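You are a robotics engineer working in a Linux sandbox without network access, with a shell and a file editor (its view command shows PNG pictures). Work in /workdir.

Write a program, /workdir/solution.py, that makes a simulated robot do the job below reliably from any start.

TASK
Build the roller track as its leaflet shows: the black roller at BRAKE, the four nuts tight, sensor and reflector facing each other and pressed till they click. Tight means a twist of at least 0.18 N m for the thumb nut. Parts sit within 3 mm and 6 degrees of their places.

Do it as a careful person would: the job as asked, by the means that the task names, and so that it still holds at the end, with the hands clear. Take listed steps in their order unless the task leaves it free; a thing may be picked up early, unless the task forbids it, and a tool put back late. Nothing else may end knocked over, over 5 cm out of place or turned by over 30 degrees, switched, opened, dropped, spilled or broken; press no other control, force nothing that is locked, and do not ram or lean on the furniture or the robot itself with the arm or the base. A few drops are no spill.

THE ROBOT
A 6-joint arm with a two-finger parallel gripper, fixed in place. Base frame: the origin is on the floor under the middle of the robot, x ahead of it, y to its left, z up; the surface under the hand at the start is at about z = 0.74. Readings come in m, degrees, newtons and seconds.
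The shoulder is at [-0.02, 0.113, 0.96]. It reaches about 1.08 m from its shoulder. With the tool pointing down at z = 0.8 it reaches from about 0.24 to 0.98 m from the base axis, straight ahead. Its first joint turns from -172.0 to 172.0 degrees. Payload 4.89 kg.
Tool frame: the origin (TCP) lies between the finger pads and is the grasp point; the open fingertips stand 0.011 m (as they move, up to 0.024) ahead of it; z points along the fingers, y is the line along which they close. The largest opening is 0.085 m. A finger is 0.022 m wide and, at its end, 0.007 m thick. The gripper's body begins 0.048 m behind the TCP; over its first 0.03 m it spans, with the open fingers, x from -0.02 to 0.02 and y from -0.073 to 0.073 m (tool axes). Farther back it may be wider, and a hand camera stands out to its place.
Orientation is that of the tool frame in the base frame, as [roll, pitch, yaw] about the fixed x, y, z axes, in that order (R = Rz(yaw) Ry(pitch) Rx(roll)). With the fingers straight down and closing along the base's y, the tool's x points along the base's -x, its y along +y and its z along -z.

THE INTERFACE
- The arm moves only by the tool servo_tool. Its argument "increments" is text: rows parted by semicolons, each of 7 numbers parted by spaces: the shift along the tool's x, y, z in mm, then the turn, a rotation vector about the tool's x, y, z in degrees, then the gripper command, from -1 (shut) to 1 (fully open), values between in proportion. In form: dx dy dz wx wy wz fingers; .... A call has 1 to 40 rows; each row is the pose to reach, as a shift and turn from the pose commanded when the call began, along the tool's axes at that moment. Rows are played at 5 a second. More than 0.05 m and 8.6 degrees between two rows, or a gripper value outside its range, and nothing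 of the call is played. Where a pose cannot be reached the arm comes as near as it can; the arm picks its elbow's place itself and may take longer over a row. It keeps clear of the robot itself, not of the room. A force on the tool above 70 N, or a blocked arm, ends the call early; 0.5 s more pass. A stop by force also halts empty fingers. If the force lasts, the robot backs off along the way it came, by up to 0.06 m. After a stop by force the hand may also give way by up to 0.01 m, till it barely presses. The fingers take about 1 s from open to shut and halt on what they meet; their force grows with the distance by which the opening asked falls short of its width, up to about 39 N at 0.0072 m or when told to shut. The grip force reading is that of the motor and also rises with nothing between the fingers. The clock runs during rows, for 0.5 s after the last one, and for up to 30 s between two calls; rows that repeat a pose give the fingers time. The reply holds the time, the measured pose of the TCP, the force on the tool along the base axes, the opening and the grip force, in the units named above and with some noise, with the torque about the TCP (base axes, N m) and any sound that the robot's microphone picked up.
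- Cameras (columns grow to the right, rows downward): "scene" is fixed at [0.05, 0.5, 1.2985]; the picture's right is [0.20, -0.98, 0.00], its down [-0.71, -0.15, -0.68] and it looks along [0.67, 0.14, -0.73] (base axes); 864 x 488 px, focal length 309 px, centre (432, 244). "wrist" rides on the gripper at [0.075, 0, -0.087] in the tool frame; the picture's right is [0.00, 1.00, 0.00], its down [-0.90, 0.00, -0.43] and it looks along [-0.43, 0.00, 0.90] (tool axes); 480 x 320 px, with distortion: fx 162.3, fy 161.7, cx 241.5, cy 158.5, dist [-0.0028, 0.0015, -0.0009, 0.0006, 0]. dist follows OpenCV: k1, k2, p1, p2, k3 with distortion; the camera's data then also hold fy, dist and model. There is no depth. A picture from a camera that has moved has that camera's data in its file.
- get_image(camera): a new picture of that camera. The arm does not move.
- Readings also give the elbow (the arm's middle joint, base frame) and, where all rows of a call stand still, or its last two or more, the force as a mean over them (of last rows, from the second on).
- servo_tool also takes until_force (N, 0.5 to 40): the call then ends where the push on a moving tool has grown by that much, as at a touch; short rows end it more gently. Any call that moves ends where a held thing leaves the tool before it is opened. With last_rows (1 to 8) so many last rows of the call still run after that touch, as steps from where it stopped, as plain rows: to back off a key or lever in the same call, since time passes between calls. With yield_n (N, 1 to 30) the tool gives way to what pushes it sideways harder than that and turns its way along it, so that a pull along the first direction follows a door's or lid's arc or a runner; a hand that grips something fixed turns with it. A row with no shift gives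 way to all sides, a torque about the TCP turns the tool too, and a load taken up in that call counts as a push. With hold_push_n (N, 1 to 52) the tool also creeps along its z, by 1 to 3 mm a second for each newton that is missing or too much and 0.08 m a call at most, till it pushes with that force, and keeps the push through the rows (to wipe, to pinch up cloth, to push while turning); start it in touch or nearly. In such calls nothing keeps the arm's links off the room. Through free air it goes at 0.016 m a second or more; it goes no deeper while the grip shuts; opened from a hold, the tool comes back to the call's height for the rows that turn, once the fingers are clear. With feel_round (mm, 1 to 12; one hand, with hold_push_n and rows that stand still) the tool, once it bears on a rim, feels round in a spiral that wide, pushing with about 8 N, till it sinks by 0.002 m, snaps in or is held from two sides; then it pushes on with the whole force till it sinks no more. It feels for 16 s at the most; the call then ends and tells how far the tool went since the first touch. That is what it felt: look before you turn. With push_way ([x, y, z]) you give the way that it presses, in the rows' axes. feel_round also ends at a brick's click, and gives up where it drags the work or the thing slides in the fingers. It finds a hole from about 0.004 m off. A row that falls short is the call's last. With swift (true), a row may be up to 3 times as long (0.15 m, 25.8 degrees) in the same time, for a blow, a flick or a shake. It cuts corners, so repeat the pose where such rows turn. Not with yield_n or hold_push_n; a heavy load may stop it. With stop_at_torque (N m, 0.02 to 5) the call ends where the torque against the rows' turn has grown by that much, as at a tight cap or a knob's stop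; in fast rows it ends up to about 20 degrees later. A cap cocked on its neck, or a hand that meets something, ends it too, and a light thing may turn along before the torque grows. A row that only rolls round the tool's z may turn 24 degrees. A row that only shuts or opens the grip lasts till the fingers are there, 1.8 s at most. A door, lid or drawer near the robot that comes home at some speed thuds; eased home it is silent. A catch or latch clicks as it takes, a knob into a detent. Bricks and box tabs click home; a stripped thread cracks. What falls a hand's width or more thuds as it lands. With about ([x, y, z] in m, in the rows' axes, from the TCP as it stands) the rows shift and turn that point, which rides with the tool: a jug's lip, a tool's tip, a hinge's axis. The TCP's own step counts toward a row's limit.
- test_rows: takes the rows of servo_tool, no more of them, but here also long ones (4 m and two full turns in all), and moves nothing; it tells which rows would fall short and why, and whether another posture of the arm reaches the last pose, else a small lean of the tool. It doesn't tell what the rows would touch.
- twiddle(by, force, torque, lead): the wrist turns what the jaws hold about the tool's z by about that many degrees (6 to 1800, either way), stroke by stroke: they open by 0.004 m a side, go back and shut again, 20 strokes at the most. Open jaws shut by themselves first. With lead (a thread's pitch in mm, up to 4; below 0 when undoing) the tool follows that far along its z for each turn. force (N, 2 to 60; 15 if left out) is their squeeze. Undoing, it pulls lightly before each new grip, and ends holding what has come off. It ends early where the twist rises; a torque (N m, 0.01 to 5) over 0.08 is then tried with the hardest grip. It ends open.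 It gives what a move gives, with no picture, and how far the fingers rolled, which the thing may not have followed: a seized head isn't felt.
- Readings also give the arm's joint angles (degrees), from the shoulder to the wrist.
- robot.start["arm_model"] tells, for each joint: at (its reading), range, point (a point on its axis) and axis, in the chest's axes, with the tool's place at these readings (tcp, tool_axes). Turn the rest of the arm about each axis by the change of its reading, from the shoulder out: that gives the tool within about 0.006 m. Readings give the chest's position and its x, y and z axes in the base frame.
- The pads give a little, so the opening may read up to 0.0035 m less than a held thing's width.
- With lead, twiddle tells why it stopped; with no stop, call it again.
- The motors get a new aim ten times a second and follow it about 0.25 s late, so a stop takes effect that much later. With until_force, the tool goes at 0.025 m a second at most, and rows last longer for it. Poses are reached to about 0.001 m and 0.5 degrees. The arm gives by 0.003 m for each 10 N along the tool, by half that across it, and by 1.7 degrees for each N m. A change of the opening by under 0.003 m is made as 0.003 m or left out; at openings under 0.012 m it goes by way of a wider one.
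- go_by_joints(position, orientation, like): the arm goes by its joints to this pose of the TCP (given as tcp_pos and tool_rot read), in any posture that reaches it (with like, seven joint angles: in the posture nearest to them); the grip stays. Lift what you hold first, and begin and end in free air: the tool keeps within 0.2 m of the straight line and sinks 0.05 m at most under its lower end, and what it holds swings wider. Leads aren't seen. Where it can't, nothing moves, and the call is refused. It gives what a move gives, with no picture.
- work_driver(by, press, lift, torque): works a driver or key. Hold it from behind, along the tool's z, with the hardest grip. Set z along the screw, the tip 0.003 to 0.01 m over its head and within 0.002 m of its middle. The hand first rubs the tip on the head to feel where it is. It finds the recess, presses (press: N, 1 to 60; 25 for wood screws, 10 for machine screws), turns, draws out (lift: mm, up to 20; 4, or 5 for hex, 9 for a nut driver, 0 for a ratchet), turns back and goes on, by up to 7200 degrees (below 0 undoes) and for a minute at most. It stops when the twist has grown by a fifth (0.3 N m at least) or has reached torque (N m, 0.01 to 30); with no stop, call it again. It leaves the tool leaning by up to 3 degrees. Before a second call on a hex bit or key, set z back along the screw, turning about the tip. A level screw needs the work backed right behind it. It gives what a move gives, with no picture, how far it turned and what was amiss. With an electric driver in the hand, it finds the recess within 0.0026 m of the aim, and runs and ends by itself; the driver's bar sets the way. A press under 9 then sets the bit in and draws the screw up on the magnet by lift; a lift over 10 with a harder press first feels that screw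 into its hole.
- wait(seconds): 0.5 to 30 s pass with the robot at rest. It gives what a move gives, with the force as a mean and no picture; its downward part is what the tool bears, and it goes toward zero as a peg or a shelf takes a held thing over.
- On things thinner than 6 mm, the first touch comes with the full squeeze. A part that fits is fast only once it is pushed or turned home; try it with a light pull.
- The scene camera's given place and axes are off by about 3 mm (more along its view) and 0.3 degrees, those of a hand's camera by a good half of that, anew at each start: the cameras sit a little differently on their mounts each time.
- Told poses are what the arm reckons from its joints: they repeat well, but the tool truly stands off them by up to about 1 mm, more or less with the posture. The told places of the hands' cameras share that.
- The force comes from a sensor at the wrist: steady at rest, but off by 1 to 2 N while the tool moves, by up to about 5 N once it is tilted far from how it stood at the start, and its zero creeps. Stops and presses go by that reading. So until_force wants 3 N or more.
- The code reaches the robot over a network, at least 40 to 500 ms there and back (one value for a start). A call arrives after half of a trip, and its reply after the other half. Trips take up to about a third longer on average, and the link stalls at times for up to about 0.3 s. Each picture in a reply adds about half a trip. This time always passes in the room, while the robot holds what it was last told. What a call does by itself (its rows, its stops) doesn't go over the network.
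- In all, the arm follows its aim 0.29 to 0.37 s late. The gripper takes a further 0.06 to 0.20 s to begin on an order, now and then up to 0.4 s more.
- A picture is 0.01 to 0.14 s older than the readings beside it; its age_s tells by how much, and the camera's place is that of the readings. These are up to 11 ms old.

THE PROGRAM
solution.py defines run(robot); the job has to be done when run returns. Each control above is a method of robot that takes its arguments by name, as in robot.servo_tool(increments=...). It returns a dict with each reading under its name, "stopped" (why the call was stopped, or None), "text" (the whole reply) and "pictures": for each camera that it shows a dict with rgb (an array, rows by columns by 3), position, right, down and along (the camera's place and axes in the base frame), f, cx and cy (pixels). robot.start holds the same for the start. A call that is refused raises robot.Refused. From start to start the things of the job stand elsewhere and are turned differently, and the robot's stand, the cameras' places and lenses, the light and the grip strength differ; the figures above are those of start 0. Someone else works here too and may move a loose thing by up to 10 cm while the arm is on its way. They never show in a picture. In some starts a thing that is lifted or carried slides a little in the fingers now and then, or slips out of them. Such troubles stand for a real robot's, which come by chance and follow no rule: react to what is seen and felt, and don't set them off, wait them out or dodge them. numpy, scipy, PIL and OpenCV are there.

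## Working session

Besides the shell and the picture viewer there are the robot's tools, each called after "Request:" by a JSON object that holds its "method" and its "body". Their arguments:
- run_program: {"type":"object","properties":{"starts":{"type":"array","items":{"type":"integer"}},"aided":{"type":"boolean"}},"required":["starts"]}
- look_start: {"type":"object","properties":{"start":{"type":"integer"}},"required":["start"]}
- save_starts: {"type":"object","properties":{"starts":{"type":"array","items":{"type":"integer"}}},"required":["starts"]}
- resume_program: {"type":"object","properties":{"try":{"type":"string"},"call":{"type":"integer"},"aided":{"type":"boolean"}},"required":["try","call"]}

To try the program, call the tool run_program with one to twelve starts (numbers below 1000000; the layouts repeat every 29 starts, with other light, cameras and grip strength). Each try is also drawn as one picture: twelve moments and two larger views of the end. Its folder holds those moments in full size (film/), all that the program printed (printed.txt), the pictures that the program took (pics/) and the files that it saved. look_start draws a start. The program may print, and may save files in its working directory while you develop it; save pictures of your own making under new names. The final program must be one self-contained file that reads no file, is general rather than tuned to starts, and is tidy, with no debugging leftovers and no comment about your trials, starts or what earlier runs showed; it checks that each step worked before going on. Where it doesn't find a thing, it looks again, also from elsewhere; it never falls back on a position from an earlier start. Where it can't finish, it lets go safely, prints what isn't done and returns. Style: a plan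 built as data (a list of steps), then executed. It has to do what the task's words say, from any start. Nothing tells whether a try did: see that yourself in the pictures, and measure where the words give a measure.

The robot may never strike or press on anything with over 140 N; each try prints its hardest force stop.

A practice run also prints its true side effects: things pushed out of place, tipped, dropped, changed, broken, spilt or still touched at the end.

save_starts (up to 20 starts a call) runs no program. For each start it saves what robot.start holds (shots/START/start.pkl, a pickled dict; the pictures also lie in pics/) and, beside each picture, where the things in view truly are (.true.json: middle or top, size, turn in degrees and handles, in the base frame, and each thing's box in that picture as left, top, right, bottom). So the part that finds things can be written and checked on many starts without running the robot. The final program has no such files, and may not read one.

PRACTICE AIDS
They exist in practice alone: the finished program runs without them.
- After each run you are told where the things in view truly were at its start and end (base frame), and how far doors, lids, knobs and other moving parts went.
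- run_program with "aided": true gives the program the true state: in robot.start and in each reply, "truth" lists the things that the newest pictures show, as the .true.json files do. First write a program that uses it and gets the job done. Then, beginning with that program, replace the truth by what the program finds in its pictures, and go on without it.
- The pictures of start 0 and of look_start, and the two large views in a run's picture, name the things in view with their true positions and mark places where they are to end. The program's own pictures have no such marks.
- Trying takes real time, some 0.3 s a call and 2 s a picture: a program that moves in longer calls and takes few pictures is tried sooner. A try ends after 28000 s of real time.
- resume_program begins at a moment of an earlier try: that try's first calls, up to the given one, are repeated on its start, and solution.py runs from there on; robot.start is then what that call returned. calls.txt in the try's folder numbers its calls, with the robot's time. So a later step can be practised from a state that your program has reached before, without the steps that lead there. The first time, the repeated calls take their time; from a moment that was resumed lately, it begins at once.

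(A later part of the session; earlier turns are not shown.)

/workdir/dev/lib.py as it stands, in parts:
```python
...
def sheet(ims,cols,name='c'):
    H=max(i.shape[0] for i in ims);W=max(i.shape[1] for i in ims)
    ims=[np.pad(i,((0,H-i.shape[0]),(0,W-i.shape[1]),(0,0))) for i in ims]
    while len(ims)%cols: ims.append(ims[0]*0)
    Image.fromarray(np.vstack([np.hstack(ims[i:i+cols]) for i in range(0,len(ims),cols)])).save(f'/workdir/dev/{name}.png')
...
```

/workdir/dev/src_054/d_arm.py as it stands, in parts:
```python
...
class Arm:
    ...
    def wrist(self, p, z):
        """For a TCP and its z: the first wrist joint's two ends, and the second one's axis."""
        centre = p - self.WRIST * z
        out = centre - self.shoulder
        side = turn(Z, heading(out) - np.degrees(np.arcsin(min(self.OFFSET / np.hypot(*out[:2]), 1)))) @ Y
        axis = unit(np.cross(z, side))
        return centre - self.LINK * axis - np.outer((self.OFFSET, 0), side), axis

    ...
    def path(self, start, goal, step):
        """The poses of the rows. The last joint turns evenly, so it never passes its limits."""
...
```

Request:
{"method": "run_program", "body": {"starts": [3001,17042,90210], "aided": false}}

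```text
start 3001: the program ran to its end; ended at 1615 s after 468 calls; force stops 0; side effects: none; picture: runs/055_start3001/film.png
truly, at the start (base frame, m): track frame middle [0.609, 0.51, 0.784], turned -50.0 degrees; black brake roller middle [0.381, 0.711, 0.761], turned -46.0 degrees; blue roller middle [0.297, 0.796, 0.761], turned -46.0 degrees; blue roller middle [0.339, 0.753, 0.761], turned -46.0 degrees; blue roller middle [0.423, 0.668, 0.761], turned -46.0 degrees; blue roller middle [0.766, 0.327, 0.761], turned -32.0 degrees; blue roller middle [0.817, 0.295, 0.761], turned -32.0 degrees; blue roller middle [0.868, 0.264, 0.761], turned -32.0 degrees; guide rail middle [0.489, 0.276, 0.748], turned 128.0 degrees; guide rail middle [0.486, 0.384, 0.748], turned -39.0 degrees; end stop middle [0.827, 0.133, 0.758], turned 34.0 degrees; thumb nut middle [0.302, 0.497, 0.747], turned -139.0 degrees; thumb nut middle [0.843, 0.023, 0.747], turned -46.0 degrees; thumb nut middle [0.363, 0.41, 0.747], turned 134.0 degrees; thumb nut middle [0.75, 0.068, 0.747], turned -137.0 degrees; light sensor middle [0.648, 0.166, 0.751], turned -73.0 degrees
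truly, at the end (base frame, m): track frame middle [0.608, 0.51, 0.784], turned -50.0 degrees; black brake roller middle [0.514, 0.62, 0.787], turned -49.0 degrees; blue roller middle [0.693, 0.41, 0.787], turned -50.0 degrees; blue roller middle [0.633, 0.48, 0.787], turned -50.0 degrees; blue roller middle [0.575, 0.551, 0.787], turned -50.0 degrees; blue roller middle [0.545, 0.586, 0.787], turned -50.0 degrees; blue roller middle [0.604, 0.516, 0.787], turned -50.0 degrees; blue roller middle [0.663, 0.446, 0.787], turned -50.0 degrees; guide rail middle [0.557, 0.478, 0.808], turned 130.0 degrees; guide rail middle [0.649, 0.555, 0.808], turned -50.0 degrees; end stop middle [0.717, 0.381, 0.802], turned 130.0 degrees; thumb nut middle [0.575, 0.642, 0.823], turned -168.0 degrees; thumb nut middle [0.723, 0.467, 0.823], turned -19.0 degrees; thumb nut middle [0.483, 0.565, 0.823], turned 134.0 degrees; thumb nut middle [0.632, 0.389, 0.823], turned -123.0 degrees; light sensor middle [0.584, 0.409, 0.822], turned -50.0 degrees
The roller track is built.

start 17042: the program ran to its end; ended at 1656 s after 460 calls; force stops 0; side effects: none; picture: runs/055_start17042/film.png
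truly, at the start (base frame, m): track frame middle [0.528, 0.593, 0.784], turned -40.0 degrees; black brake roller middle [0.296, 0.801, 0.761], turned -42.0 degrees; blue roller middle [0.206, 0.881, 0.761], turned -42.0 degrees; blue roller middle [0.251, 0.841, 0.761], turned -42.0 degrees; blue roller middle [0.34, 0.761, 0.761], turned -42.0 degrees; blue roller middle [0.699, 0.434, 0.761], turned -43.0 degrees; blue roller middle [0.742, 0.393, 0.761], turned -43.0 degrees; blue roller middle [0.786, 0.352, 0.761], turned -43.0 degrees; guide rail middle [0.411, 0.356, 0.748], turned -42.0 degrees; guide rail middle [0.395, 0.495, 0.748], turned -53.0 degrees; end stop middle [0.86, 0.272, 0.758], turned 126.0 degrees; thumb nut middle [0.279, 0.519, 0.747], turned 165.0 degrees; thumb nut middle [0.61, 0.177, 0.747], turned 96.0 degrees; thumb nut middle [0.206, 0.55, 0.747], turned -104.0 degrees; thumb nut middle [0.714, 0.232, 0.747], turned -143.0 degrees; light sensor middle [0.552, 0.295, 0.751], turned 112.0 degrees
truly, at the end (base frame, m): track frame middle [0.528, 0.593, 0.784], turned -41.0 degrees; black brake roller middle [0.418, 0.688, 0.787], turned -40.0 degrees; blue roller middle [0.628, 0.509, 0.787], turned -40.0 degrees; blue roller middle [0.558, 0.568, 0.787], turned -41.0 degrees; blue roller middle [0.489, 0.628, 0.787], turned -41.0 degrees; blue roller middle [0.453, 0.658, 0.787], turned -41.0 degrees; blue roller middle [0.523, 0.598, 0.787], turned -41.0 degrees; blue roller middle [0.592, 0.539, 0.787], turned -41.0 degrees; guide rail middle [0.482, 0.552, 0.808], turned -41.0 degrees; guide rail middle [0.561, 0.643, 0.808], turned -41.0 degrees; end stop middle [0.656, 0.483, 0.802], turned 140.0 degrees; thumb nut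 middle [0.396, 0.627, 0.823], turned 159.0 degrees; thumb nut middle [0.648, 0.569, 0.823], turned 112.0 degrees; thumb nut middle [0.474, 0.718, 0.823], turned -127.0 degrees; thumb nut middle [0.57, 0.477, 0.823], turned -131.0 degrees; light sensor middle [0.52, 0.489, 0.822], turned -40.0 degrees
The roller track is built.

start 90210: the program ran to its end; ended at 1789 s after 512 calls; force stops 0; side effects: none; picture: runs/055_start90210/film.png
truly, at the start (base frame, m): track frame middle [0.677, 0.57, 0.784], turned -43.0 degrees; black brake roller middle [0.478, 0.813, 0.761], turned -20.0 degrees; blue roller middle [0.366, 0.855, 0.761], turned -20.0 degrees; blue roller middle [0.422, 0.834, 0.761], turned -20.0 degrees; blue roller middle [0.535, 0.792, 0.761], turned -20.0 degrees; blue roller middle [0.842, 0.399, 0.761], turned -24.0 degrees; blue roller middle [0.896, 0.374, 0.761], turned -24.0 degrees; blue roller middle [0.951, 0.349, 0.761], turned -24.0 degrees; guide rail middle [0.507, 0.434, 0.748], turned -45.0 degrees; guide rail middle [0.545, 0.472, 0.748], turned -42.0 degrees; end stop middle [0.673, 0.223, 0.758], turned -171.0 degrees; thumb nut middle [0.298, 0.655, 0.747], turned -179.0 degrees; thumb nut middle [0.782, 0.091, 0.747], turned 94.0 degrees; thumb nut middle [0.424, 0.617, 0.747], turned 65.0 degrees; thumb nut middle [0.899, 0.117, 0.747], turned -121.0 degrees; light sensor middle [0.7, 0.291, 0.751], turned -31.0 degrees
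truly, at the end (base frame, m): track frame middle [0.651, 0.548, 0.784], turned -43.0 degrees; black brake roller middle [0.544, 0.648, 0.787], turned -43.0 degrees; blue roller middle [0.748, 0.461, 0.787], turned -43.0 degrees; blue roller middle [0.714, 0.492, 0.787], turned -43.0 degrees; blue roller middle [0.646, 0.554, 0.787], turned -43.0 degrees; blue roller middle [0.578, 0.617, 0.787], turned -42.0 degrees; blue roller middle [0.68, 0.523, 0.787], turned -43.0 degrees; blue roller middle [0.612, 0.586, 0.787], turned -42.0 degrees; guide rail middle [0.605, 0.509, 0.808], turned -43.0 degrees; guide rail middle [0.686, 0.598, 0.808], turned -43.0 degrees; end stop middle [0.775, 0.434, 0.802], turned -42.0 degrees; thumb nut middle [0.601, 0.676, 0.823], turned 142.0 degrees; thumb nut middle [0.69, 0.432, 0.823], turned 104.0 degrees; thumb nut middle [0.52, 0.587, 0.823], turned 48.0 degrees; thumb nut middle [0.771, 0.52, 0.823], turned -110.0 degrees; light sensor middle [0.639, 0.445, 0.822], turned -42.0 degrees
lay in the blue roller 4: stopped in row 8: the held thing left the tool
The roller track is built.
```

Request:
{"method": "run_program", "body": {"starts": [5017,9021,15055,34835,67665,116039,203388,290216,435392,580336,725395,870340], "aided": false}}

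```text
start 5017: the program ran to its end; ended at 1682 s after 479 calls; force stops 0; side effects: none; picture: runs/056_start5017/film.png
truly, at the start (base frame, m): track frame middle [0.537, 0.594, 0.784], turned -45.0 degrees; black brake roller middle [0.337, 0.845, 0.761], turned -32.0 degrees; blue roller middle [0.235, 0.909, 0.761], turned -32.0 degrees; blue roller middle [0.286, 0.877, 0.761], turned -32.0 degrees; blue roller middle [0.388, 0.813, 0.761], turned -32.0 degrees; blue roller middle [0.722, 0.424, 0.761], turned -40.0 degrees; blue roller middle [0.769, 0.386, 0.761], turned -40.0 degrees; blue roller middle [0.815, 0.347, 0.761], turned -40.0 degrees; guide rail middle [0.375, 0.417, 0.748], turned -43.0 degrees; guide rail middle [0.456, 0.478, 0.748], turned -42.0 degrees; end stop middle [0.603, 0.167, 0.758], turned -47.0 degrees; thumb nut middle [0.179, 0.547, 0.747], turned -147.0 degrees; thumb nut middle [0.631, 0.126, 0.747], turned 108.0 degrees; thumb nut middle [0.31, 0.631, 0.747], turned -115.0 degrees; thumb nut middle [0.735, 0.276, 0.747], turned 18.0 degrees; light sensor middle [0.584, 0.337, 0.751], turned -131.0 degrees
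truly, at the end (base frame, m): track frame middle [0.537, 0.594, 0.784], turned -46.0 degrees; black brake roller middle [0.435, 0.698, 0.787], turned -46.0 degrees; blue roller middle [0.628, 0.503, 0.787], turned -45.0 degrees; blue roller middle [0.565, 0.568, 0.787], turned -46.0 degrees; blue roller middle [0.5, 0.633, 0.787], turned -45.0 degrees; blue roller middle [0.468, 0.666, 0.787], turned -46.0 degrees; blue roller middle [0.532, 0.6, 0.787], turned -46.0 degrees; blue roller middle [0.596, 0.536, 0.787], turned -46.0 degrees; guide rail middle [0.488, 0.559, 0.808], turned -46.0 degrees; guide rail middle [0.573, 0.642, 0.808], turned -46.0 degrees; end stop middle [0.655, 0.475, 0.802], turned -45.0 degrees; thumb nut middle [0.569, 0.476, 0.823], turned 162.0 degrees; thumb nut middle [0.654, 0.56, 0.823], turned 126.0 degrees; thumb nut middle [0.408, 0.64, 0.823], turned -136.0 degrees; thumb nut middle [0.493, 0.724, 0.823], turned 35.0 degrees; light sensor middle [0.519, 0.492, 0.822], turned -46.0 degrees
The roller track is built.

start 9021: the program ran to its end; ended at 1558 s after 478 calls; force stops 0; side effects: none; picture: runs/056_start9021/film.png
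truly, at the start (base frame, m): track frame middle [0.659, 0.539, 0.784], turned 135.0 degrees; black brake roller middle [0.42, 0.749, 0.761], turned -38.0 degrees; blue roller middle [0.325, 0.823, 0.761], turned -38.0 degrees; blue roller middle [0.373, 0.786, 0.761], turned -38.0 degrees; blue roller middle [0.467, 0.712, 0.761], turned -38.0 degrees; blue roller middle [0.838, 0.332, 0.761], turned -35.0 degrees; blue roller middle [0.887, 0.297, 0.761], turned -35.0 degrees; blue roller middle [0.936, 0.263, 0.761], turned -35.0 degrees; guide rail middle [0.484, 0.366, 0.748], turned -43.0 degrees; guide rail middle [0.521, 0.461, 0.748], turned -47.0 degrees; end stop middle [0.744, 0.252, 0.758], turned 103.0 degrees; thumb nut middle [0.271, 0.514, 0.747], turned -89.0 degrees; thumb nut middle [0.697, 0.135, 0.747], turned 27.0 degrees; thumb nut middle [0.333, 0.564, 0.747], turned -11.0 degrees; thumb nut middle [0.925, 0.149, 0.747], turned 7.0 degrees; light sensor middle [0.655, 0.283, 0.751], turned -104.0 degrees
truly, at the end (base frame, m): track frame middle [0.659, 0.539, 0.784], turned 135.0 degrees; black brake roller middle [0.762, 0.436, 0.787], turned -45.0 degrees; blue roller middle [0.566, 0.632, 0.787], turned -45.0 degrees; blue roller middle [0.632, 0.566, 0.787], turned -45.0 degrees; blue roller middle [0.696, 0.501, 0.787], turned -45.0 degrees; blue roller middle [0.729, 0.468, 0.787], turned -45.0 degrees; blue roller middle [0.664, 0.534, 0.787], turned -45.0 degrees; blue roller middle [0.6, 0.599, 0.787], turned -45.0 degrees; guide rail middle [0.707, 0.575, 0.808], turned -45.0 degrees; guide rail middle [0.621, 0.492, 0.808], turned 135.0 degrees; end stop middle [0.54, 0.659, 0.802], turned 135.0 degrees; thumb nut middle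 [0.703, 0.41, 0.823], turned -136.0 degrees; thumb nut middle [0.626, 0.657, 0.823], turned 43.0 degrees; thumb nut middle [0.788, 0.495, 0.823], turned -53.0 degrees; thumb nut middle [0.541, 0.573, 0.823], turned 36.0 degrees; light sensor middle [0.675, 0.642, 0.822], turned 135.0 degrees
The roller track is built.

start 15055: the program ran to its end; ended at 1747 s after 503 calls; force stops 0; side effects: none; picture: runs/056_start15055/film.png
truly, at the start (base frame, m): track frame middle [0.704, 0.517, 0.784], turned -48.0 degrees; black brake roller middle [0.501, 0.754, 0.761], turned -32.0 degrees; blue roller middle [0.4, 0.819, 0.761], turned -32.0 degrees; blue roller middle [0.451, 0.787, 0.761], turned -32.0 degrees; blue roller middle [0.552, 0.722, 0.761], turned -32.0 degrees; blue roller middle [0.931, 0.384, 0.761], turned -48.0 degrees; blue roller middle [0.971, 0.34, 0.761], turned -48.0 degrees; blue roller middle [1.011, 0.295, 0.761], turned -48.0 degrees; guide rail middle [0.511, 0.388, 0.748], turned -43.0 degrees; guide rail middle [0.503, 0.479, 0.748], turned -45.0 degrees; end stop middle [0.808, 0.033, 0.758], turned 37.0 degrees; thumb nut middle [0.359, 0.524, 0.747], turned -66.0 degrees; thumb nut middle [0.859, 0.124, 0.747], turned -107.0 degrees; thumb nut middle [0.404, 0.68, 0.747], turned 172.0 degrees; thumb nut middle [0.765, 0.16, 0.747], turned 3.0 degrees; light sensor middle [0.743, 0.266, 0.751], turned -175.0 degrees
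truly, at the end (base frame, m): track frame middle [0.689, 0.506, 0.784], turned -48.0 degrees; black brake roller middle [0.591, 0.614, 0.787], turned -48.0 degrees; blue roller middle [0.778, 0.41, 0.787], turned -48.0 degrees; blue roller middle [0.746, 0.444, 0.787], turned -48.0 degrees; blue roller middle [0.716, 0.477, 0.787], turned -48.0 degrees; blue roller middle [0.684, 0.512, 0.787], turned -48.0 degrees; blue roller middle [0.622, 0.58, 0.787], turned -48.0 degrees; blue roller middle [0.653, 0.546, 0.787], turned -48.0 degrees; guide rail middle [0.639, 0.471, 0.808], turned -48.0 degrees; guide rail middle [0.728, 0.551, 0.808], turned -48.0 degrees; end stop middle [0.802, 0.381, 0.802], turned 132.0 degrees; thumb nut middle [0.651, 0.637, 0.823], turned -101.0 degrees; thumb nut middle [0.717, 0.386, 0.823], turned -112.0 degrees; thumb nut middle [0.562, 0.556, 0.823], turned 132.0 degrees; thumb nut middle [0.806, 0.467, 0.823], turned 8.0 degrees; light sensor middle [0.668, 0.404, 0.822], turned -48.0 degrees
The roller track is built.

start 34835: the program ran to its end; ended at 1551 s after 478 calls; force stops 0; side effects: none; picture: runs/056_start34835/film.png
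truly, at the start (base frame, m): track frame middle [0.558, 0.537, 0.784], turned -39.0 degrees; black brake roller middle [0.364, 0.831, 0.761], turned -61.0 degrees; blue roller middle [0.307, 0.936, 0.761], turned -61.0 degrees; blue roller middle [0.336, 0.884, 0.761], turned -61.0 degrees; blue roller middle [0.393, 0.778, 0.761], turned -61.0 degrees; blue roller middle [0.778, 0.362, 0.761], turned -67.0 degrees; blue roller middle [0.801, 0.306, 0.761], turned -67.0 degrees; blue roller middle [0.824, 0.251, 0.761], turned -67.0 degrees; guide rail middle [0.432, 0.31, 0.748], turned -40.0 degrees; guide rail middle [0.42, 0.453, 0.748], turned -43.0 degrees; end stop middle [0.703, 0.123, 0.758], turned 134.0 degrees; thumb nut middle [0.247, 0.549, 0.747], turned 121.0 degrees; thumb nut middle [0.891, 0.148, 0.747], turned 135.0 degrees; thumb nut middle [0.306, 0.49, 0.747], turned 173.0 degrees; thumb nut middle [0.669, 0.173, 0.747], turned 11.0 degrees; light sensor middle [0.656, 0.298, 0.751], turned 72.0 degrees
truly, at the end (base frame, m): track frame middle [0.557, 0.536, 0.784], turned -39.0 degrees; black brake roller middle [0.444, 0.627, 0.787], turned -39.0 degrees; blue roller middle [0.48, 0.599, 0.787], turned -39.0 degrees; blue roller middle [0.659, 0.456, 0.787], turned -39.0 degrees; blue roller middle [0.516, 0.57, 0.787], turned -39.0 degrees; blue roller middle [0.552, 0.541, 0.787], turned -39.0 degrees; blue roller middle [0.623, 0.484, 0.787], turned -39.0 degrees; blue roller middle [0.588, 0.512, 0.787], turned -39.0 degrees; guide rail middle [0.514, 0.494, 0.808], turned -39.0 degrees; guide rail middle [0.589, 0.588, 0.808], turned -39.0 degrees; end stop middle [0.689, 0.431, 0.802], turned 142.0 degrees; thumb nut middle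 [0.499, 0.66, 0.823], turned 86.0 degrees; thumb nut middle [0.679, 0.516, 0.823], turned 139.0 degrees; thumb nut middle [0.424, 0.566, 0.823], turned 147.0 degrees; thumb nut middle [0.604, 0.423, 0.823], turned 19.0 degrees; light sensor middle [0.553, 0.433, 0.822], turned -39.0 degrees
The roller track is built.

start 67665: the program ran to its end; ended at 1927 s after 551 calls; force stops 0; side effects: none; picture: runs/056_start67665/film.png
truly, at the start (base frame, m): track frame middle [0.676, 0.582, 0.784], turned -44.0 degrees; black brake roller middle [0.418, 0.773, 0.761], turned -37.0 degrees; blue roller middle [0.322, 0.845, 0.761], turned -37.0 degrees; blue roller middle [0.37, 0.809, 0.761], turned -37.0 degrees; blue roller middle [0.466, 0.738, 0.761], turned -37.0 degrees; blue roller middle [0.923, 0.459, 0.761], turned -31.0 degrees; blue roller middle [0.975, 0.428, 0.761], turned -31.0 degrees; blue roller middle [1.026, 0.397, 0.761], turned -31.0 degrees; guide rail middle [0.585, 0.346, 0.748], turned -56.0 degrees; guide rail middle [0.428, 0.413, 0.748], turned -45.0 degrees; end stop middle [0.763, 0.153, 0.758], turned 47.0 degrees; thumb nut middle [0.418, 0.498, 0.747], turned 5.0 degrees; thumb nut middle [0.849, 0.1, 0.747], turned -151.0 degrees; thumb nut middle [0.488, 0.577, 0.747], turned -35.0 degrees; thumb nut middle [0.881, 0.212, 0.747], turned -56.0 degrees; light sensor middle [0.765, 0.326, 0.751], turned -50.0 degrees
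truly, at the end (base frame, m): track frame middle [0.648, 0.553, 0.784], turned -44.0 degrees; black brake roller middle [0.542, 0.654, 0.787], turned -44.0 degrees; blue roller middle [0.743, 0.463, 0.787], turned -44.0 degrees; blue roller middle [0.709, 0.495, 0.787], turned -44.0 degrees; blue roller middle [0.676, 0.526, 0.787], turned -44.0 degrees; blue roller middle [0.609, 0.59, 0.787], turned -44.0 degrees; blue roller middle [0.642, 0.558, 0.787], turned -44.0 degrees; blue roller middle [0.575, 0.62, 0.787], turned -44.0 degrees; guide rail middle [0.683, 0.601, 0.808], turned -44.0 degrees; guide rail middle [0.601, 0.514, 0.808], turned -43.0 degrees; end stop middle [0.769, 0.436, 0.802], turned 137.0 degrees; thumb nut middle [0.601, 0.681, 0.823], turned -19.0 degrees; thumb nut middle [0.767, 0.522, 0.823], turned -149.0 degrees; thumb nut middle [0.518, 0.594, 0.823], turned -78.0 degrees; thumb nut middle [0.684, 0.435, 0.823], turned -54.0 degrees; light sensor middle [0.634, 0.45, 0.822], turned -44.0 degrees
put on the sensor: the fingers missed the sensor
The roller track is built.

start 116039: the program ran to its end; ended at 1503 s after 469 calls; force stops 0; side effects: none; picture: runs/056_start116039/film.png
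truly, at the start (base frame, m): track frame middle [0.674, 0.529, 0.784], turned -46.0 degrees; black brake roller middle [0.463, 0.793, 0.761], turned -44.0 degrees; blue roller middle [0.377, 0.876, 0.761], turned -44.0 degrees; blue roller middle [0.42, 0.835, 0.761], turned -44.0 degrees; blue roller middle [0.506, 0.751, 0.761], turned -44.0 degrees; blue roller middle [0.891, 0.391, 0.761], turned -38.0 degrees; blue roller middle [0.939, 0.354, 0.761], turned -38.0 degrees; blue roller middle [0.986, 0.317, 0.761], turned -38.0 degrees; guide rail middle [0.487, 0.417, 0.748], turned -52.0 degrees; guide rail middle [0.608, 0.407, 0.748], turned -46.0 degrees; end stop middle [0.725, 0.185, 0.758], turned -38.0 degrees; thumb nut middle [0.325, 0.546, 0.747], turned 84.0 degrees; thumb nut middle [0.794, 0.105, 0.747], turned -94.0 degrees; thumb nut middle [0.386, 0.646, 0.747], turned -170.0 degrees; thumb nut middle [0.847, 0.149, 0.747], turned -30.0 degrees; light sensor middle [0.854, 0.26, 0.751], turned 131.0 degrees
truly, at the end (base frame, m): track frame middle [0.669, 0.526, 0.784], turned -46.0 degrees; black brake roller middle [0.569, 0.632, 0.787], turned -46.0 degrees; blue roller middle [0.76, 0.433, 0.787], turned -46.0 degrees; blue roller middle [0.728, 0.466, 0.787], turned -46.0 degrees; blue roller middle [0.697, 0.499, 0.787], turned -46.0 degrees; blue roller middle [0.633, 0.566, 0.787], turned -46.0 degrees; blue roller middle [0.665, 0.533, 0.787], turned -46.0 degrees; blue roller middle [0.6, 0.598, 0.787], turned -46.0 degrees; guide rail middle [0.62, 0.49, 0.808], turned -46.0 degrees; guide rail middle [0.707, 0.574, 0.808], turned -46.0 degrees; end stop middle [0.786, 0.404, 0.802], turned -46.0 degrees; thumb nut middle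 [0.627, 0.656, 0.823], turned 51.0 degrees; thumb nut middle [0.787, 0.491, 0.823], turned -86.0 degrees; thumb nut middle [0.541, 0.573, 0.823], turned 158.0 degrees; thumb nut middle [0.7, 0.407, 0.823], turned -21.0 degrees; light sensor middle [0.651, 0.424, 0.822], turned -46.0 degrees
The roller track is built.

start 203388: the program ran to its end; ended at 1679 s after 500 calls; force stops 0; side effects: none; picture: runs/056_start203388/film.png
truly, at the start (base frame, m): track frame middle [0.592, 0.493, 0.784], turned -41.0 degrees; black brake roller middle [0.362, 0.752, 0.761], turned -51.0 degrees; blue roller middle [0.287, 0.845, 0.761], turned -51.0 degrees; blue roller middle [0.324, 0.798, 0.761], turned -51.0 degrees; blue roller middle [0.399, 0.705, 0.761], turned -51.0 degrees; blue roller middle [0.805, 0.298, 0.761], turned -33.0 degrees; blue roller middle [0.856, 0.265, 0.761], turned -33.0 degrees; blue roller middle [0.906, 0.232, 0.761], turned -33.0 degrees; guide rail middle [0.428, 0.326, 0.748], turned -43.0 degrees; guide rail middle [0.468, 0.402, 0.748], turned -51.0 degrees; end stop middle [0.623, 0.183, 0.758], turned -48.0 degrees; thumb nut middle [0.285, 0.514, 0.747], turned -85.0 degrees; thumb nut middle [0.675, 0.055, 0.747], turned 16.0 degrees; thumb nut middle [0.294, 0.581, 0.747], turned -162.0 degrees; thumb nut middle [0.857, 0.081, 0.747], turned -107.0 degrees; light sensor middle [0.666, 0.258, 0.751], turned -164.0 degrees
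truly, at the end (base frame, m): track frame middle [0.592, 0.493, 0.784], turned -41.0 degrees; black brake roller middle [0.482, 0.59, 0.787], turned -41.0 degrees; blue roller middle [0.69, 0.408, 0.787], turned -41.0 degrees; blue roller middle [0.621, 0.468, 0.787], turned -41.0 degrees; blue roller middle [0.552, 0.529, 0.787], turned -41.0 degrees; blue roller middle [0.587, 0.499, 0.787], turned -41.0 degrees; blue roller middle [0.518, 0.56, 0.787], turned -41.0 degrees; blue roller middle [0.655, 0.438, 0.787], turned -41.0 degrees; guide rail middle [0.546, 0.453, 0.808], turned -41.0 degrees; guide rail middle [0.625, 0.544, 0.808], turned -41.0 degrees; end stop middle [0.718, 0.383, 0.802], turned -41.0 degrees; thumb nut middle [0.539, 0.619, 0.823], turned -125.0 degrees; thumb nut middle [0.712, 0.468, 0.823], turned 42.0 degrees; thumb nut middle [0.46, 0.529, 0.823], turned 164.0 degrees; thumb nut middle [0.632, 0.378, 0.823], turned -99.0 degrees; light sensor middle [0.582, 0.39, 0.822], turned -41.0 degrees
put on guide rail 2: stopped in row 5: the held thing left the tool
The roller track is built.

start 290216: the program ran to its end; ended at 1615 s after 484 calls; force stops 0; side effects: none; picture: runs/056_start290216/film.png
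truly, at the start (base frame, m): track frame middle [0.52, 0.555, 0.784], turned -49.0 degrees; black brake roller middle [0.336, 0.874, 0.761], turned -17.0 degrees; blue roller middle [0.221, 0.908, 0.761], turned -17.0 degrees; blue roller middle [0.279, 0.891, 0.761], turned -17.0 degrees; blue roller middle [0.394, 0.856, 0.761], turned -17.0 degrees; blue roller middle [0.701, 0.347, 0.761], turned -21.0 degrees; blue roller middle [0.757, 0.325, 0.761], turned -21.0 degrees; blue roller middle [0.813, 0.304, 0.761], turned -21.0 degrees; guide rail middle [0.389, 0.353, 0.748], turned -48.0 degrees; guide rail middle [0.429, 0.401, 0.748], turned 136.0 degrees; end stop middle [0.583, 0.189, 0.758], turned 41.0 degrees; thumb nut middle [0.264, 0.672, 0.747], turned 14.0 degrees; thumb nut middle [0.653, 0.115, 0.747], turned -94.0 degrees; thumb nut middle [0.269, 0.57, 0.747], turned -44.0 degrees; thumb nut middle [0.654, 0.199, 0.747], turned -71.0 degrees; light sensor middle [0.594, 0.299, 0.751], turned -143.0 degrees
truly, at the end (base frame, m): track frame middle [0.52, 0.555, 0.784], turned -48.0 degrees; black brake roller middle [0.423, 0.665, 0.787], turned -48.0 degrees; blue roller middle [0.606, 0.458, 0.787], turned -49.0 degrees; blue roller middle [0.575, 0.493, 0.787], turned -48.0 degrees; blue roller middle [0.515, 0.561, 0.787], turned -49.0 degrees; blue roller middle [0.455, 0.631, 0.787], turned -48.0 degrees; blue roller middle [0.485, 0.596, 0.787], turned -48.0 degrees; blue roller middle [0.546, 0.528, 0.787], turned -48.0 degrees; guide rail middle [0.47, 0.521, 0.808], turned -48.0 degrees; guide rail middle [0.559, 0.601, 0.808], turned 131.0 degrees; end stop middle [0.631, 0.43, 0.802], turned 132.0 degrees; thumb nut middle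 [0.483, 0.687, 0.823], turned -14.0 degrees; thumb nut middle [0.636, 0.515, 0.823], turned -85.0 degrees; thumb nut middle [0.393, 0.608, 0.823], turned -70.0 degrees; thumb nut middle [0.546, 0.436, 0.823], turned -60.0 degrees; light sensor middle [0.498, 0.454, 0.822], turned -48.0 degrees
The roller track is built.

start 435392: the program ran to its end; ended at 1581 s after 472 calls; force stops 0; side effects: none; picture: runs/056_start435392/film.png
truly, at the start (base frame, m): track frame middle [0.491, 0.62, 0.784], turned -41.0 degrees; black brake roller middle [0.272, 0.892, 0.761], turned -33.0 degrees; blue roller middle [0.171, 0.957, 0.761], turned -33.0 degrees; blue roller middle [0.222, 0.925, 0.761], turned -33.0 degrees; blue roller middle [0.322, 0.859, 0.761], turned -33.0 degrees; blue roller middle [0.703, 0.433, 0.761], turned -59.0 degrees; blue roller middle [0.734, 0.382, 0.761], turned -59.0 degrees; blue roller middle [0.765, 0.331, 0.761], turned -59.0 degrees; guide rail middle [0.231, 0.466, 0.748], turned 135.0 degrees; guide rail middle [0.323, 0.475, 0.748], turned 120.0 degrees; end stop middle [0.516, 0.255, 0.758], turned -87.0 degrees; thumb nut middle [0.175, 0.603, 0.747], turned -57.0 degrees; thumb nut middle [0.594, 0.215, 0.747], turned -79.0 degrees; thumb nut middle [0.241, 0.665, 0.747], turned 71.0 degrees; thumb nut middle [0.714, 0.213, 0.747], turned 76.0 degrees; light sensor middle [0.485, 0.35, 0.751], turned -168.0 degrees
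truly, at the end (base frame, m): track frame middle [0.491, 0.62, 0.784], turned -41.0 degrees; black brake roller middle [0.382, 0.717, 0.787], turned -41.0 degrees; blue roller middle [0.415, 0.686, 0.787], turned -42.0 degrees; blue roller middle [0.554, 0.565, 0.787], turned -41.0 degrees; blue roller middle [0.486, 0.626, 0.787], turned -41.0 degrees; blue roller middle [0.45, 0.655, 0.787], turned -41.0 degrees; blue roller middle [0.52, 0.595, 0.787], turned -41.0 degrees; blue roller middle [0.589, 0.535, 0.787], turned -41.0 degrees; guide rail middle [0.445, 0.58, 0.808], turned 139.0 degrees; guide rail middle [0.525, 0.67, 0.808], turned 139.0 degrees; end stop middle [0.617, 0.51, 0.802], turned -41.0 degrees; thumb nut middle [0.438, 0.746, 0.823], turned -78.0 degrees; thumb nut middle [0.611, 0.594, 0.823], turned -66.0 degrees; thumb nut middle [0.359, 0.656, 0.823], turned 46.0 degrees; thumb nut middle [0.531, 0.504, 0.823], turned 98.0 degrees; light sensor middle [0.481, 0.517, 0.822], turned -41.0 degrees
The roller track is built.

start 580336: the program ran to its end; ended at 1660 s after 493 calls; force stops 0; side effects: none; picture: runs/056_start580336/film.png
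truly, at the start (base frame, m): track frame middle [0.641, 0.538, 0.784], turned -44.0 degrees; black brake roller middle [0.449, 0.822, 0.761], turned -60.0 degrees; blue roller middle [0.389, 0.926, 0.761], turned -60.0 degrees; blue roller middle [0.419, 0.874, 0.761], turned -60.0 degrees; blue roller middle [0.479, 0.77, 0.761], turned -60.0 degrees; blue roller middle [0.848, 0.386, 0.761], turned -30.0 degrees; blue roller middle [0.9, 0.356, 0.761], turned -30.0 degrees; blue roller middle [0.952, 0.326, 0.761], turned -30.0 degrees; guide rail middle [0.44, 0.387, 0.748], turned -47.0 degrees; guide rail middle [0.503, 0.436, 0.748], turned -44.0 degrees; end stop middle [0.911, 0.121, 0.758], turned 170.0 degrees; thumb nut middle [0.297, 0.511, 0.747], turned 136.0 degrees; thumb nut middle [0.795, 0.132, 0.747], turned 99.0 degrees; thumb nut middle [0.353, 0.599, 0.747], turned -116.0 degrees; thumb nut middle [0.721, 0.092, 0.747], turned -69.0 degrees; light sensor middle [0.684, 0.223, 0.751], turned -152.0 degrees
truly, at the end (base frame, m): track frame middle [0.641, 0.538, 0.784], turned -44.0 degrees; black brake roller middle [0.536, 0.638, 0.787], turned -44.0 degrees; blue roller middle [0.57, 0.607, 0.787], turned -44.0 degrees; blue roller middle [0.735, 0.446, 0.787], turned -44.0 degrees; blue roller middle [0.602, 0.574, 0.787], turned -44.0 degrees; blue roller middle [0.669, 0.51, 0.787], turned -44.0 degrees; blue roller middle [0.635, 0.542, 0.787], turned -44.0 degrees; blue roller middle [0.701, 0.48, 0.787], turned -44.0 degrees; guide rail middle [0.593, 0.499, 0.808], turned -44.0 degrees; guide rail middle [0.678, 0.586, 0.808], turned -44.0 degrees; end stop middle [0.762, 0.42, 0.802], turned -44.0 degrees; thumb nut middle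 [0.595, 0.666, 0.823], turned 109.0 degrees; thumb nut middle [0.676, 0.42, 0.823], turned 101.0 degrees; thumb nut middle [0.511, 0.58, 0.823], turned -146.0 degrees; thumb nut middle [0.76, 0.506, 0.823], turned -51.0 degrees; light sensor middle [0.627, 0.435, 0.822], turned -44.0 degrees
The roller track is built.

start 725395: the program ran to its end; ended at 1536 s after 469 calls; force stops 0; side effects: none; picture: runs/056_start725395/film.png
truly, at the start (base frame, m): track frame middle [0.468, 0.603, 0.784], turned -42.0 degrees; black brake roller middle [0.265, 0.877, 0.761], turned -53.0 degrees; blue roller middle [0.193, 0.973, 0.761], turned -53.0 degrees; blue roller middle [0.229, 0.925, 0.761], turned -53.0 degrees; blue roller middle [0.3, 0.829, 0.761], turned -53.0 degrees; blue roller middle [0.69, 0.469, 0.761], turned -40.0 degrees; blue roller middle [0.736, 0.43, 0.761], turned -40.0 degrees; blue roller middle [0.781, 0.391, 0.761], turned -40.0 degrees; guide rail middle [0.26, 0.482, 0.748], turned 132.0 degrees; guide rail middle [0.351, 0.469, 0.748], turned -49.0 degrees; end stop middle [0.693, 0.155, 0.758], turned 143.0 degrees; thumb nut middle [0.196, 0.71, 0.747], turned -147.0 degrees; thumb nut middle [0.564, 0.201, 0.747], turned 59.0 degrees; thumb nut middle [0.214, 0.657, 0.747], turned 84.0 degrees; thumb nut middle [0.7, 0.295, 0.747], turned -132.0 degrees; light sensor middle [0.534, 0.322, 0.751], turned -67.0 degrees
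truly, at the end (base frame, m): track frame middle [0.468, 0.603, 0.784], turned -42.0 degrees; black brake roller middle [0.36, 0.701, 0.787], turned -42.0 degrees; blue roller middle [0.395, 0.671, 0.787], turned -42.0 degrees; blue roller middle [0.564, 0.515, 0.787], turned -42.0 degrees; blue roller middle [0.462, 0.608, 0.787], turned -42.0 degrees; blue roller middle [0.429, 0.64, 0.787], turned -42.0 degrees; blue roller middle [0.497, 0.577, 0.787], turned -42.0 degrees; blue roller middle [0.53, 0.547, 0.787], turned -42.0 degrees; guide rail middle [0.421, 0.564, 0.808], turned 138.0 degrees; guide rail middle [0.503, 0.652, 0.808], turned -43.0 degrees; end stop middle [0.592, 0.49, 0.802], turned 138.0 degrees; thumb nut middle [0.417, 0.73, 0.823], turned -167.0 degrees; thumb nut middle [0.506, 0.486, 0.823], turned 69.0 degrees; thumb nut middle [0.336, 0.642, 0.823], turned 52.0 degrees; thumb nut middle [0.587, 0.575, 0.823], turned -127.0 degrees; light sensor middle [0.456, 0.5, 0.822], turned -42.0 degrees
The roller track is built.

start 870340: the program ran to its end; ended at 1630 s after 470 calls; force stops 0; side effects: none; picture: runs/056_start870340/film.png
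truly, at the start (base frame, m): track frame middle [0.637, 0.544, 0.784], turned -45.0 degrees; black brake roller middle [0.482, 0.825, 0.761], turned -59.0 degrees; blue roller middle [0.419, 0.927, 0.761], turned -59.0 degrees; blue roller middle [0.45, 0.876, 0.761], turned -59.0 degrees; blue roller middle [0.513, 0.774, 0.761], turned -59.0 degrees; blue roller middle [0.862, 0.43, 0.761], turned -65.0 degrees; blue roller middle [0.887, 0.375, 0.761], turned -65.0 degrees; blue roller middle [0.912, 0.321, 0.761], turned -65.0 degrees; guide rail middle [0.418, 0.449, 0.748], turned -46.0 degrees; guide rail middle [0.475, 0.481, 0.748], turned 127.0 degrees; end stop middle [0.728, 0.192, 0.758], turned 115.0 degrees; thumb nut middle [0.286, 0.671, 0.747], turned -3.0 degrees; thumb nut middle [0.857, 0.141, 0.747], turned 119.0 degrees; thumb nut middle [0.403, 0.689, 0.747], turned -99.0 degrees; light sensor middle [0.73, 0.313, 0.751], turned -112.0 degrees; reflector middle [0.67, 0.228, 0.762], turned -68.0 degrees
truly, at the end (base frame, m): track frame middle [0.636, 0.542, 0.784], turned -45.0 degrees; black brake roller middle [0.534, 0.645, 0.787], turned -45.0 degrees; blue roller middle [0.566, 0.612, 0.787], turned -45.0 degrees; blue roller middle [0.598, 0.58, 0.787], turned -45.0 degrees; blue roller middle [0.664, 0.516, 0.787], turned -45.0 degrees; blue roller middle [0.631, 0.548, 0.787], turned -45.0 degrees; blue roller middle [0.696, 0.484, 0.787], turned -45.0 degrees; blue roller middle [0.729, 0.451, 0.787], turned -45.0 degrees; guide rail middle [0.588, 0.506, 0.808], turned -45.0 degrees; guide rail middle [0.673, 0.591, 0.808], turned 135.0 degrees; end stop middle [0.756, 0.424, 0.802], turned 135.0 degrees; thumb nut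 middle [0.67, 0.424, 0.823], turned -55.0 degrees; thumb nut middle [0.755, 0.51, 0.823], turned 126.0 degrees; thumb nut middle [0.507, 0.586, 0.823], turned -133.0 degrees; thumb nut middle [0.591, 0.672, 0.823], turned 104.0 degrees; light sensor middle [0.621, 0.44, 0.822], turned -45.0 degrees
The roller track is built.
```

```bash
cd /workdir/dev; cat fin2.py; rm -f c.png; python3 fin2.py 056; python3 -c "
from PIL import Image; print(Image.open('c.png').size)"; md5sum ../solution.py final_054.py
```

```text
from lib import *
ims=[]
for a in sys.argv[1:]:
  for r in sorted(glob.glob('/workdir/runs/'+a+'*')):
    fs=sorted(glob.glob(r+'/pics/*wrist.png'))
    im=np.array(Image.open(fs[-1]).convert('RGB'))[0:260,100:380]
    im=cv2.resize(im,None,fx=1.4,fy=1.4,interpolation=cv2.INTER_CUBIC); cv2.putText(im,os.path.basename(r),(4,16),0,.55,(255,0,255),1); ims.append(im)
sheet(ims,4)
(1568, 1092)
ec168312da2aa3afcb7665112a3e573f  ../solution.py
ec168312da2aa3afcb7665112a3e573f  final_054.py
```

View /workdir/dev/c.png

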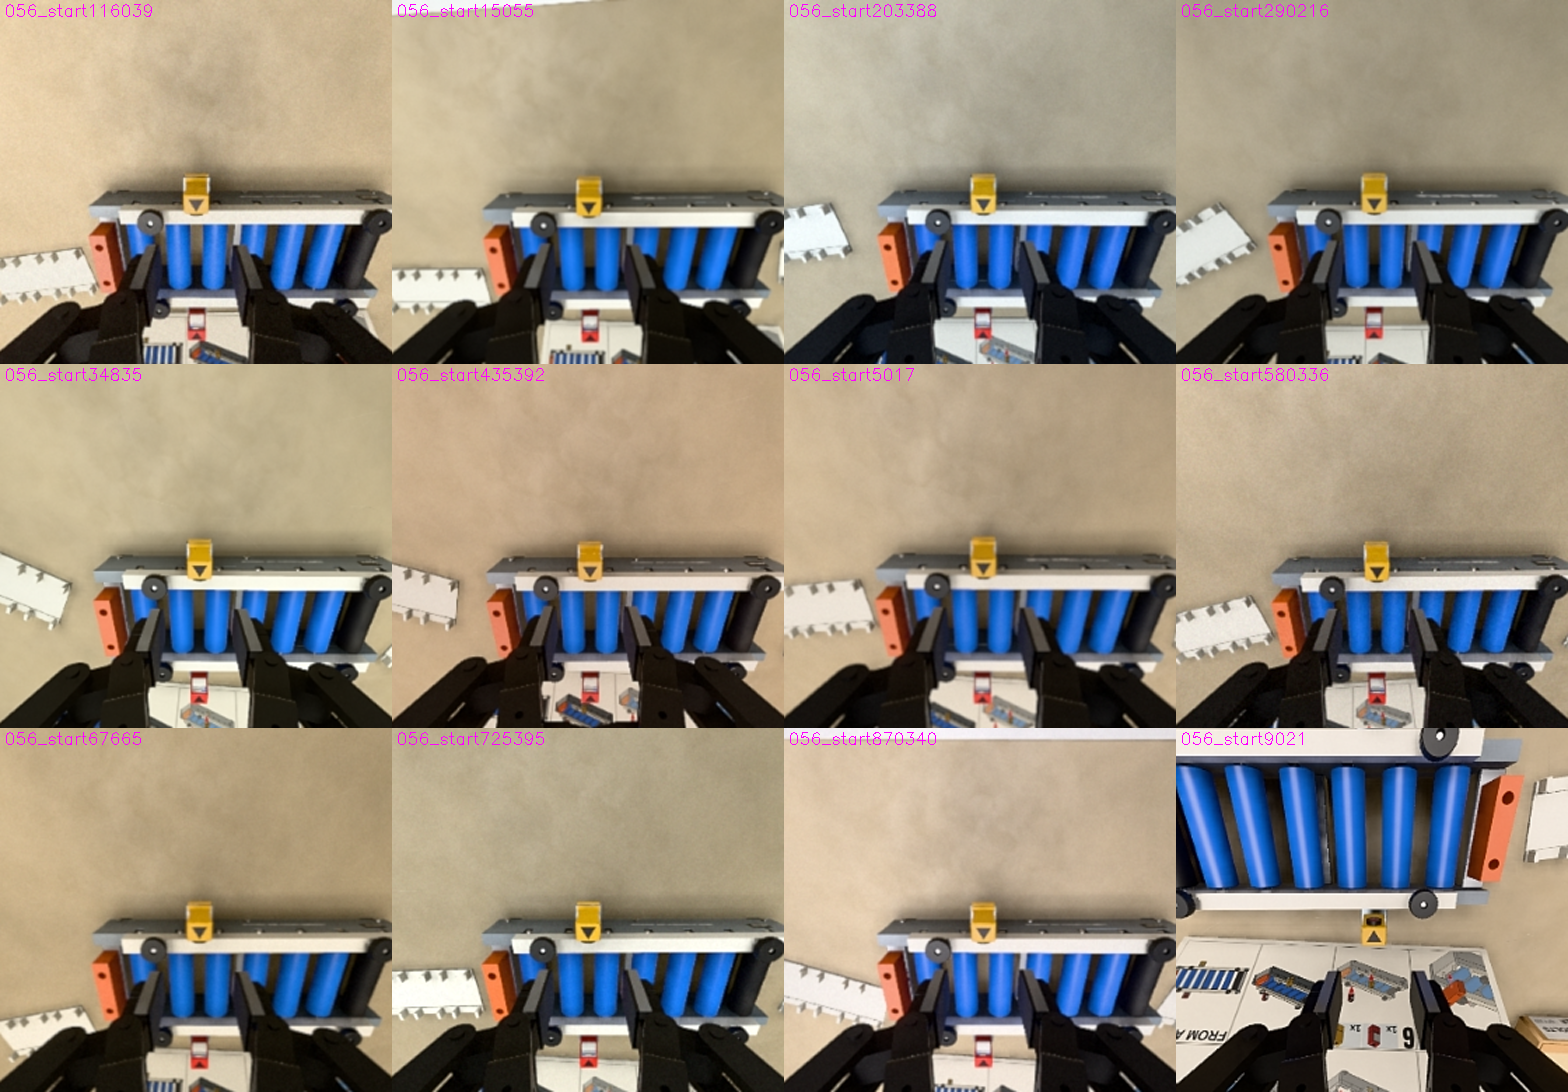

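```bash
cd /workdir; md5sum solution.py dev/final_054.py; cd dev; cat fin2.py; rm -f c.png; python3 fin2.py 054 055; ls -la c.png; ls ../runs/056_start9021 ../runs/056_start9021/film; ls ../runs/056_start9021/pics | tail -12
```

```text
ec168312da2aa3afcb7665112a3e573f  solution.py
ec168312da2aa3afcb7665112a3e573f  dev/final_054.py
from lib import *
ims=[]
for a in sys.argv[1:]:
  for r in sorted(glob.glob('/workdir/runs/'+a+'*')):
    fs=sorted(glob.glob(r+'/pics/*wrist.png'))
    im=np.array(Image.open(fs[-1]).convert('RGB'))[0:260,100:380]
    im=cv2.resize(im,None,fx=1.4,fy=1.4,interpolation=cv2.INTER_CUBIC); cv2.putText(im,os.path.basename(r),(4,16),0,.55,(255,0,255),1); ims.append(im)
sheet(ims,4)
-rw-r--r-- 1 agent agent 842447 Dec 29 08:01 c.png
../runs/056_start9021:
calls.txt
film
film.png
pics
printed.txt
solution.py

../runs/056_start9021/film:
00_0s.png
01_45s.png
02_94s.png
03_125s.png
04_183s.png
05_254s.png
06_352s.png
07_594s.png
08_964s.png
09_1184s.png
10_1393s.png
11_1558s.png
497_wrist.json
497_wrist.png
503_wrist.json
503_wrist.png
505_wrist.json
505_wrist.png
512_wrist.json
512_wrist.png
514_wrist.json
514_wrist.png
531_wrist.json
531_wrist.png
```

View /workdir/runs/056_start9021/film.png

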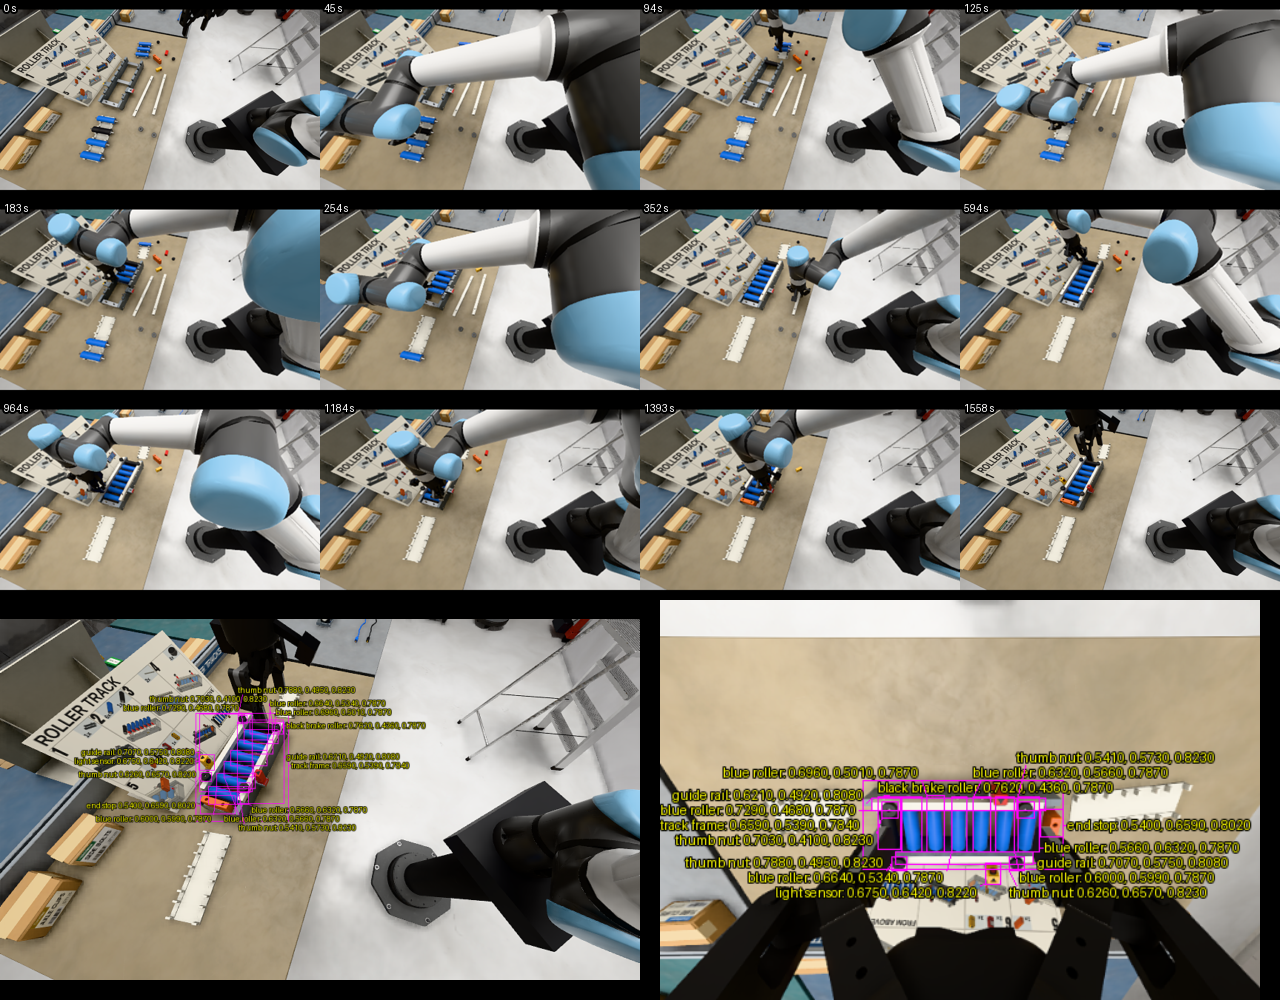

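```bash
cd /workdir/dev; cat > fin3.py <<'E'
from lib import *
r='/workdir/runs/056_start9021'
fs=sorted(glob.glob(r+'/pics/*wrist.png'))[-6:]
ims=[]
for f in fs:
    im=np.array(Image.open(f).convert('RGB'))
    im=cv2.resize(im,None,fx=1.3,fy=1.3,interpolation=cv2.INTER_CUBIC); cv2.putText(im,os.path.basename(f),(4,16),0,.55,(255,0,255),1); ims.append(im)
sheet(ims,2)
E
cp c.png c_054_055.png; python3 fin3.py; cp c.png c_9021.png; tail -15 ../runs/056_start9021/printed.txt
```

```text
The roller track is built.
```

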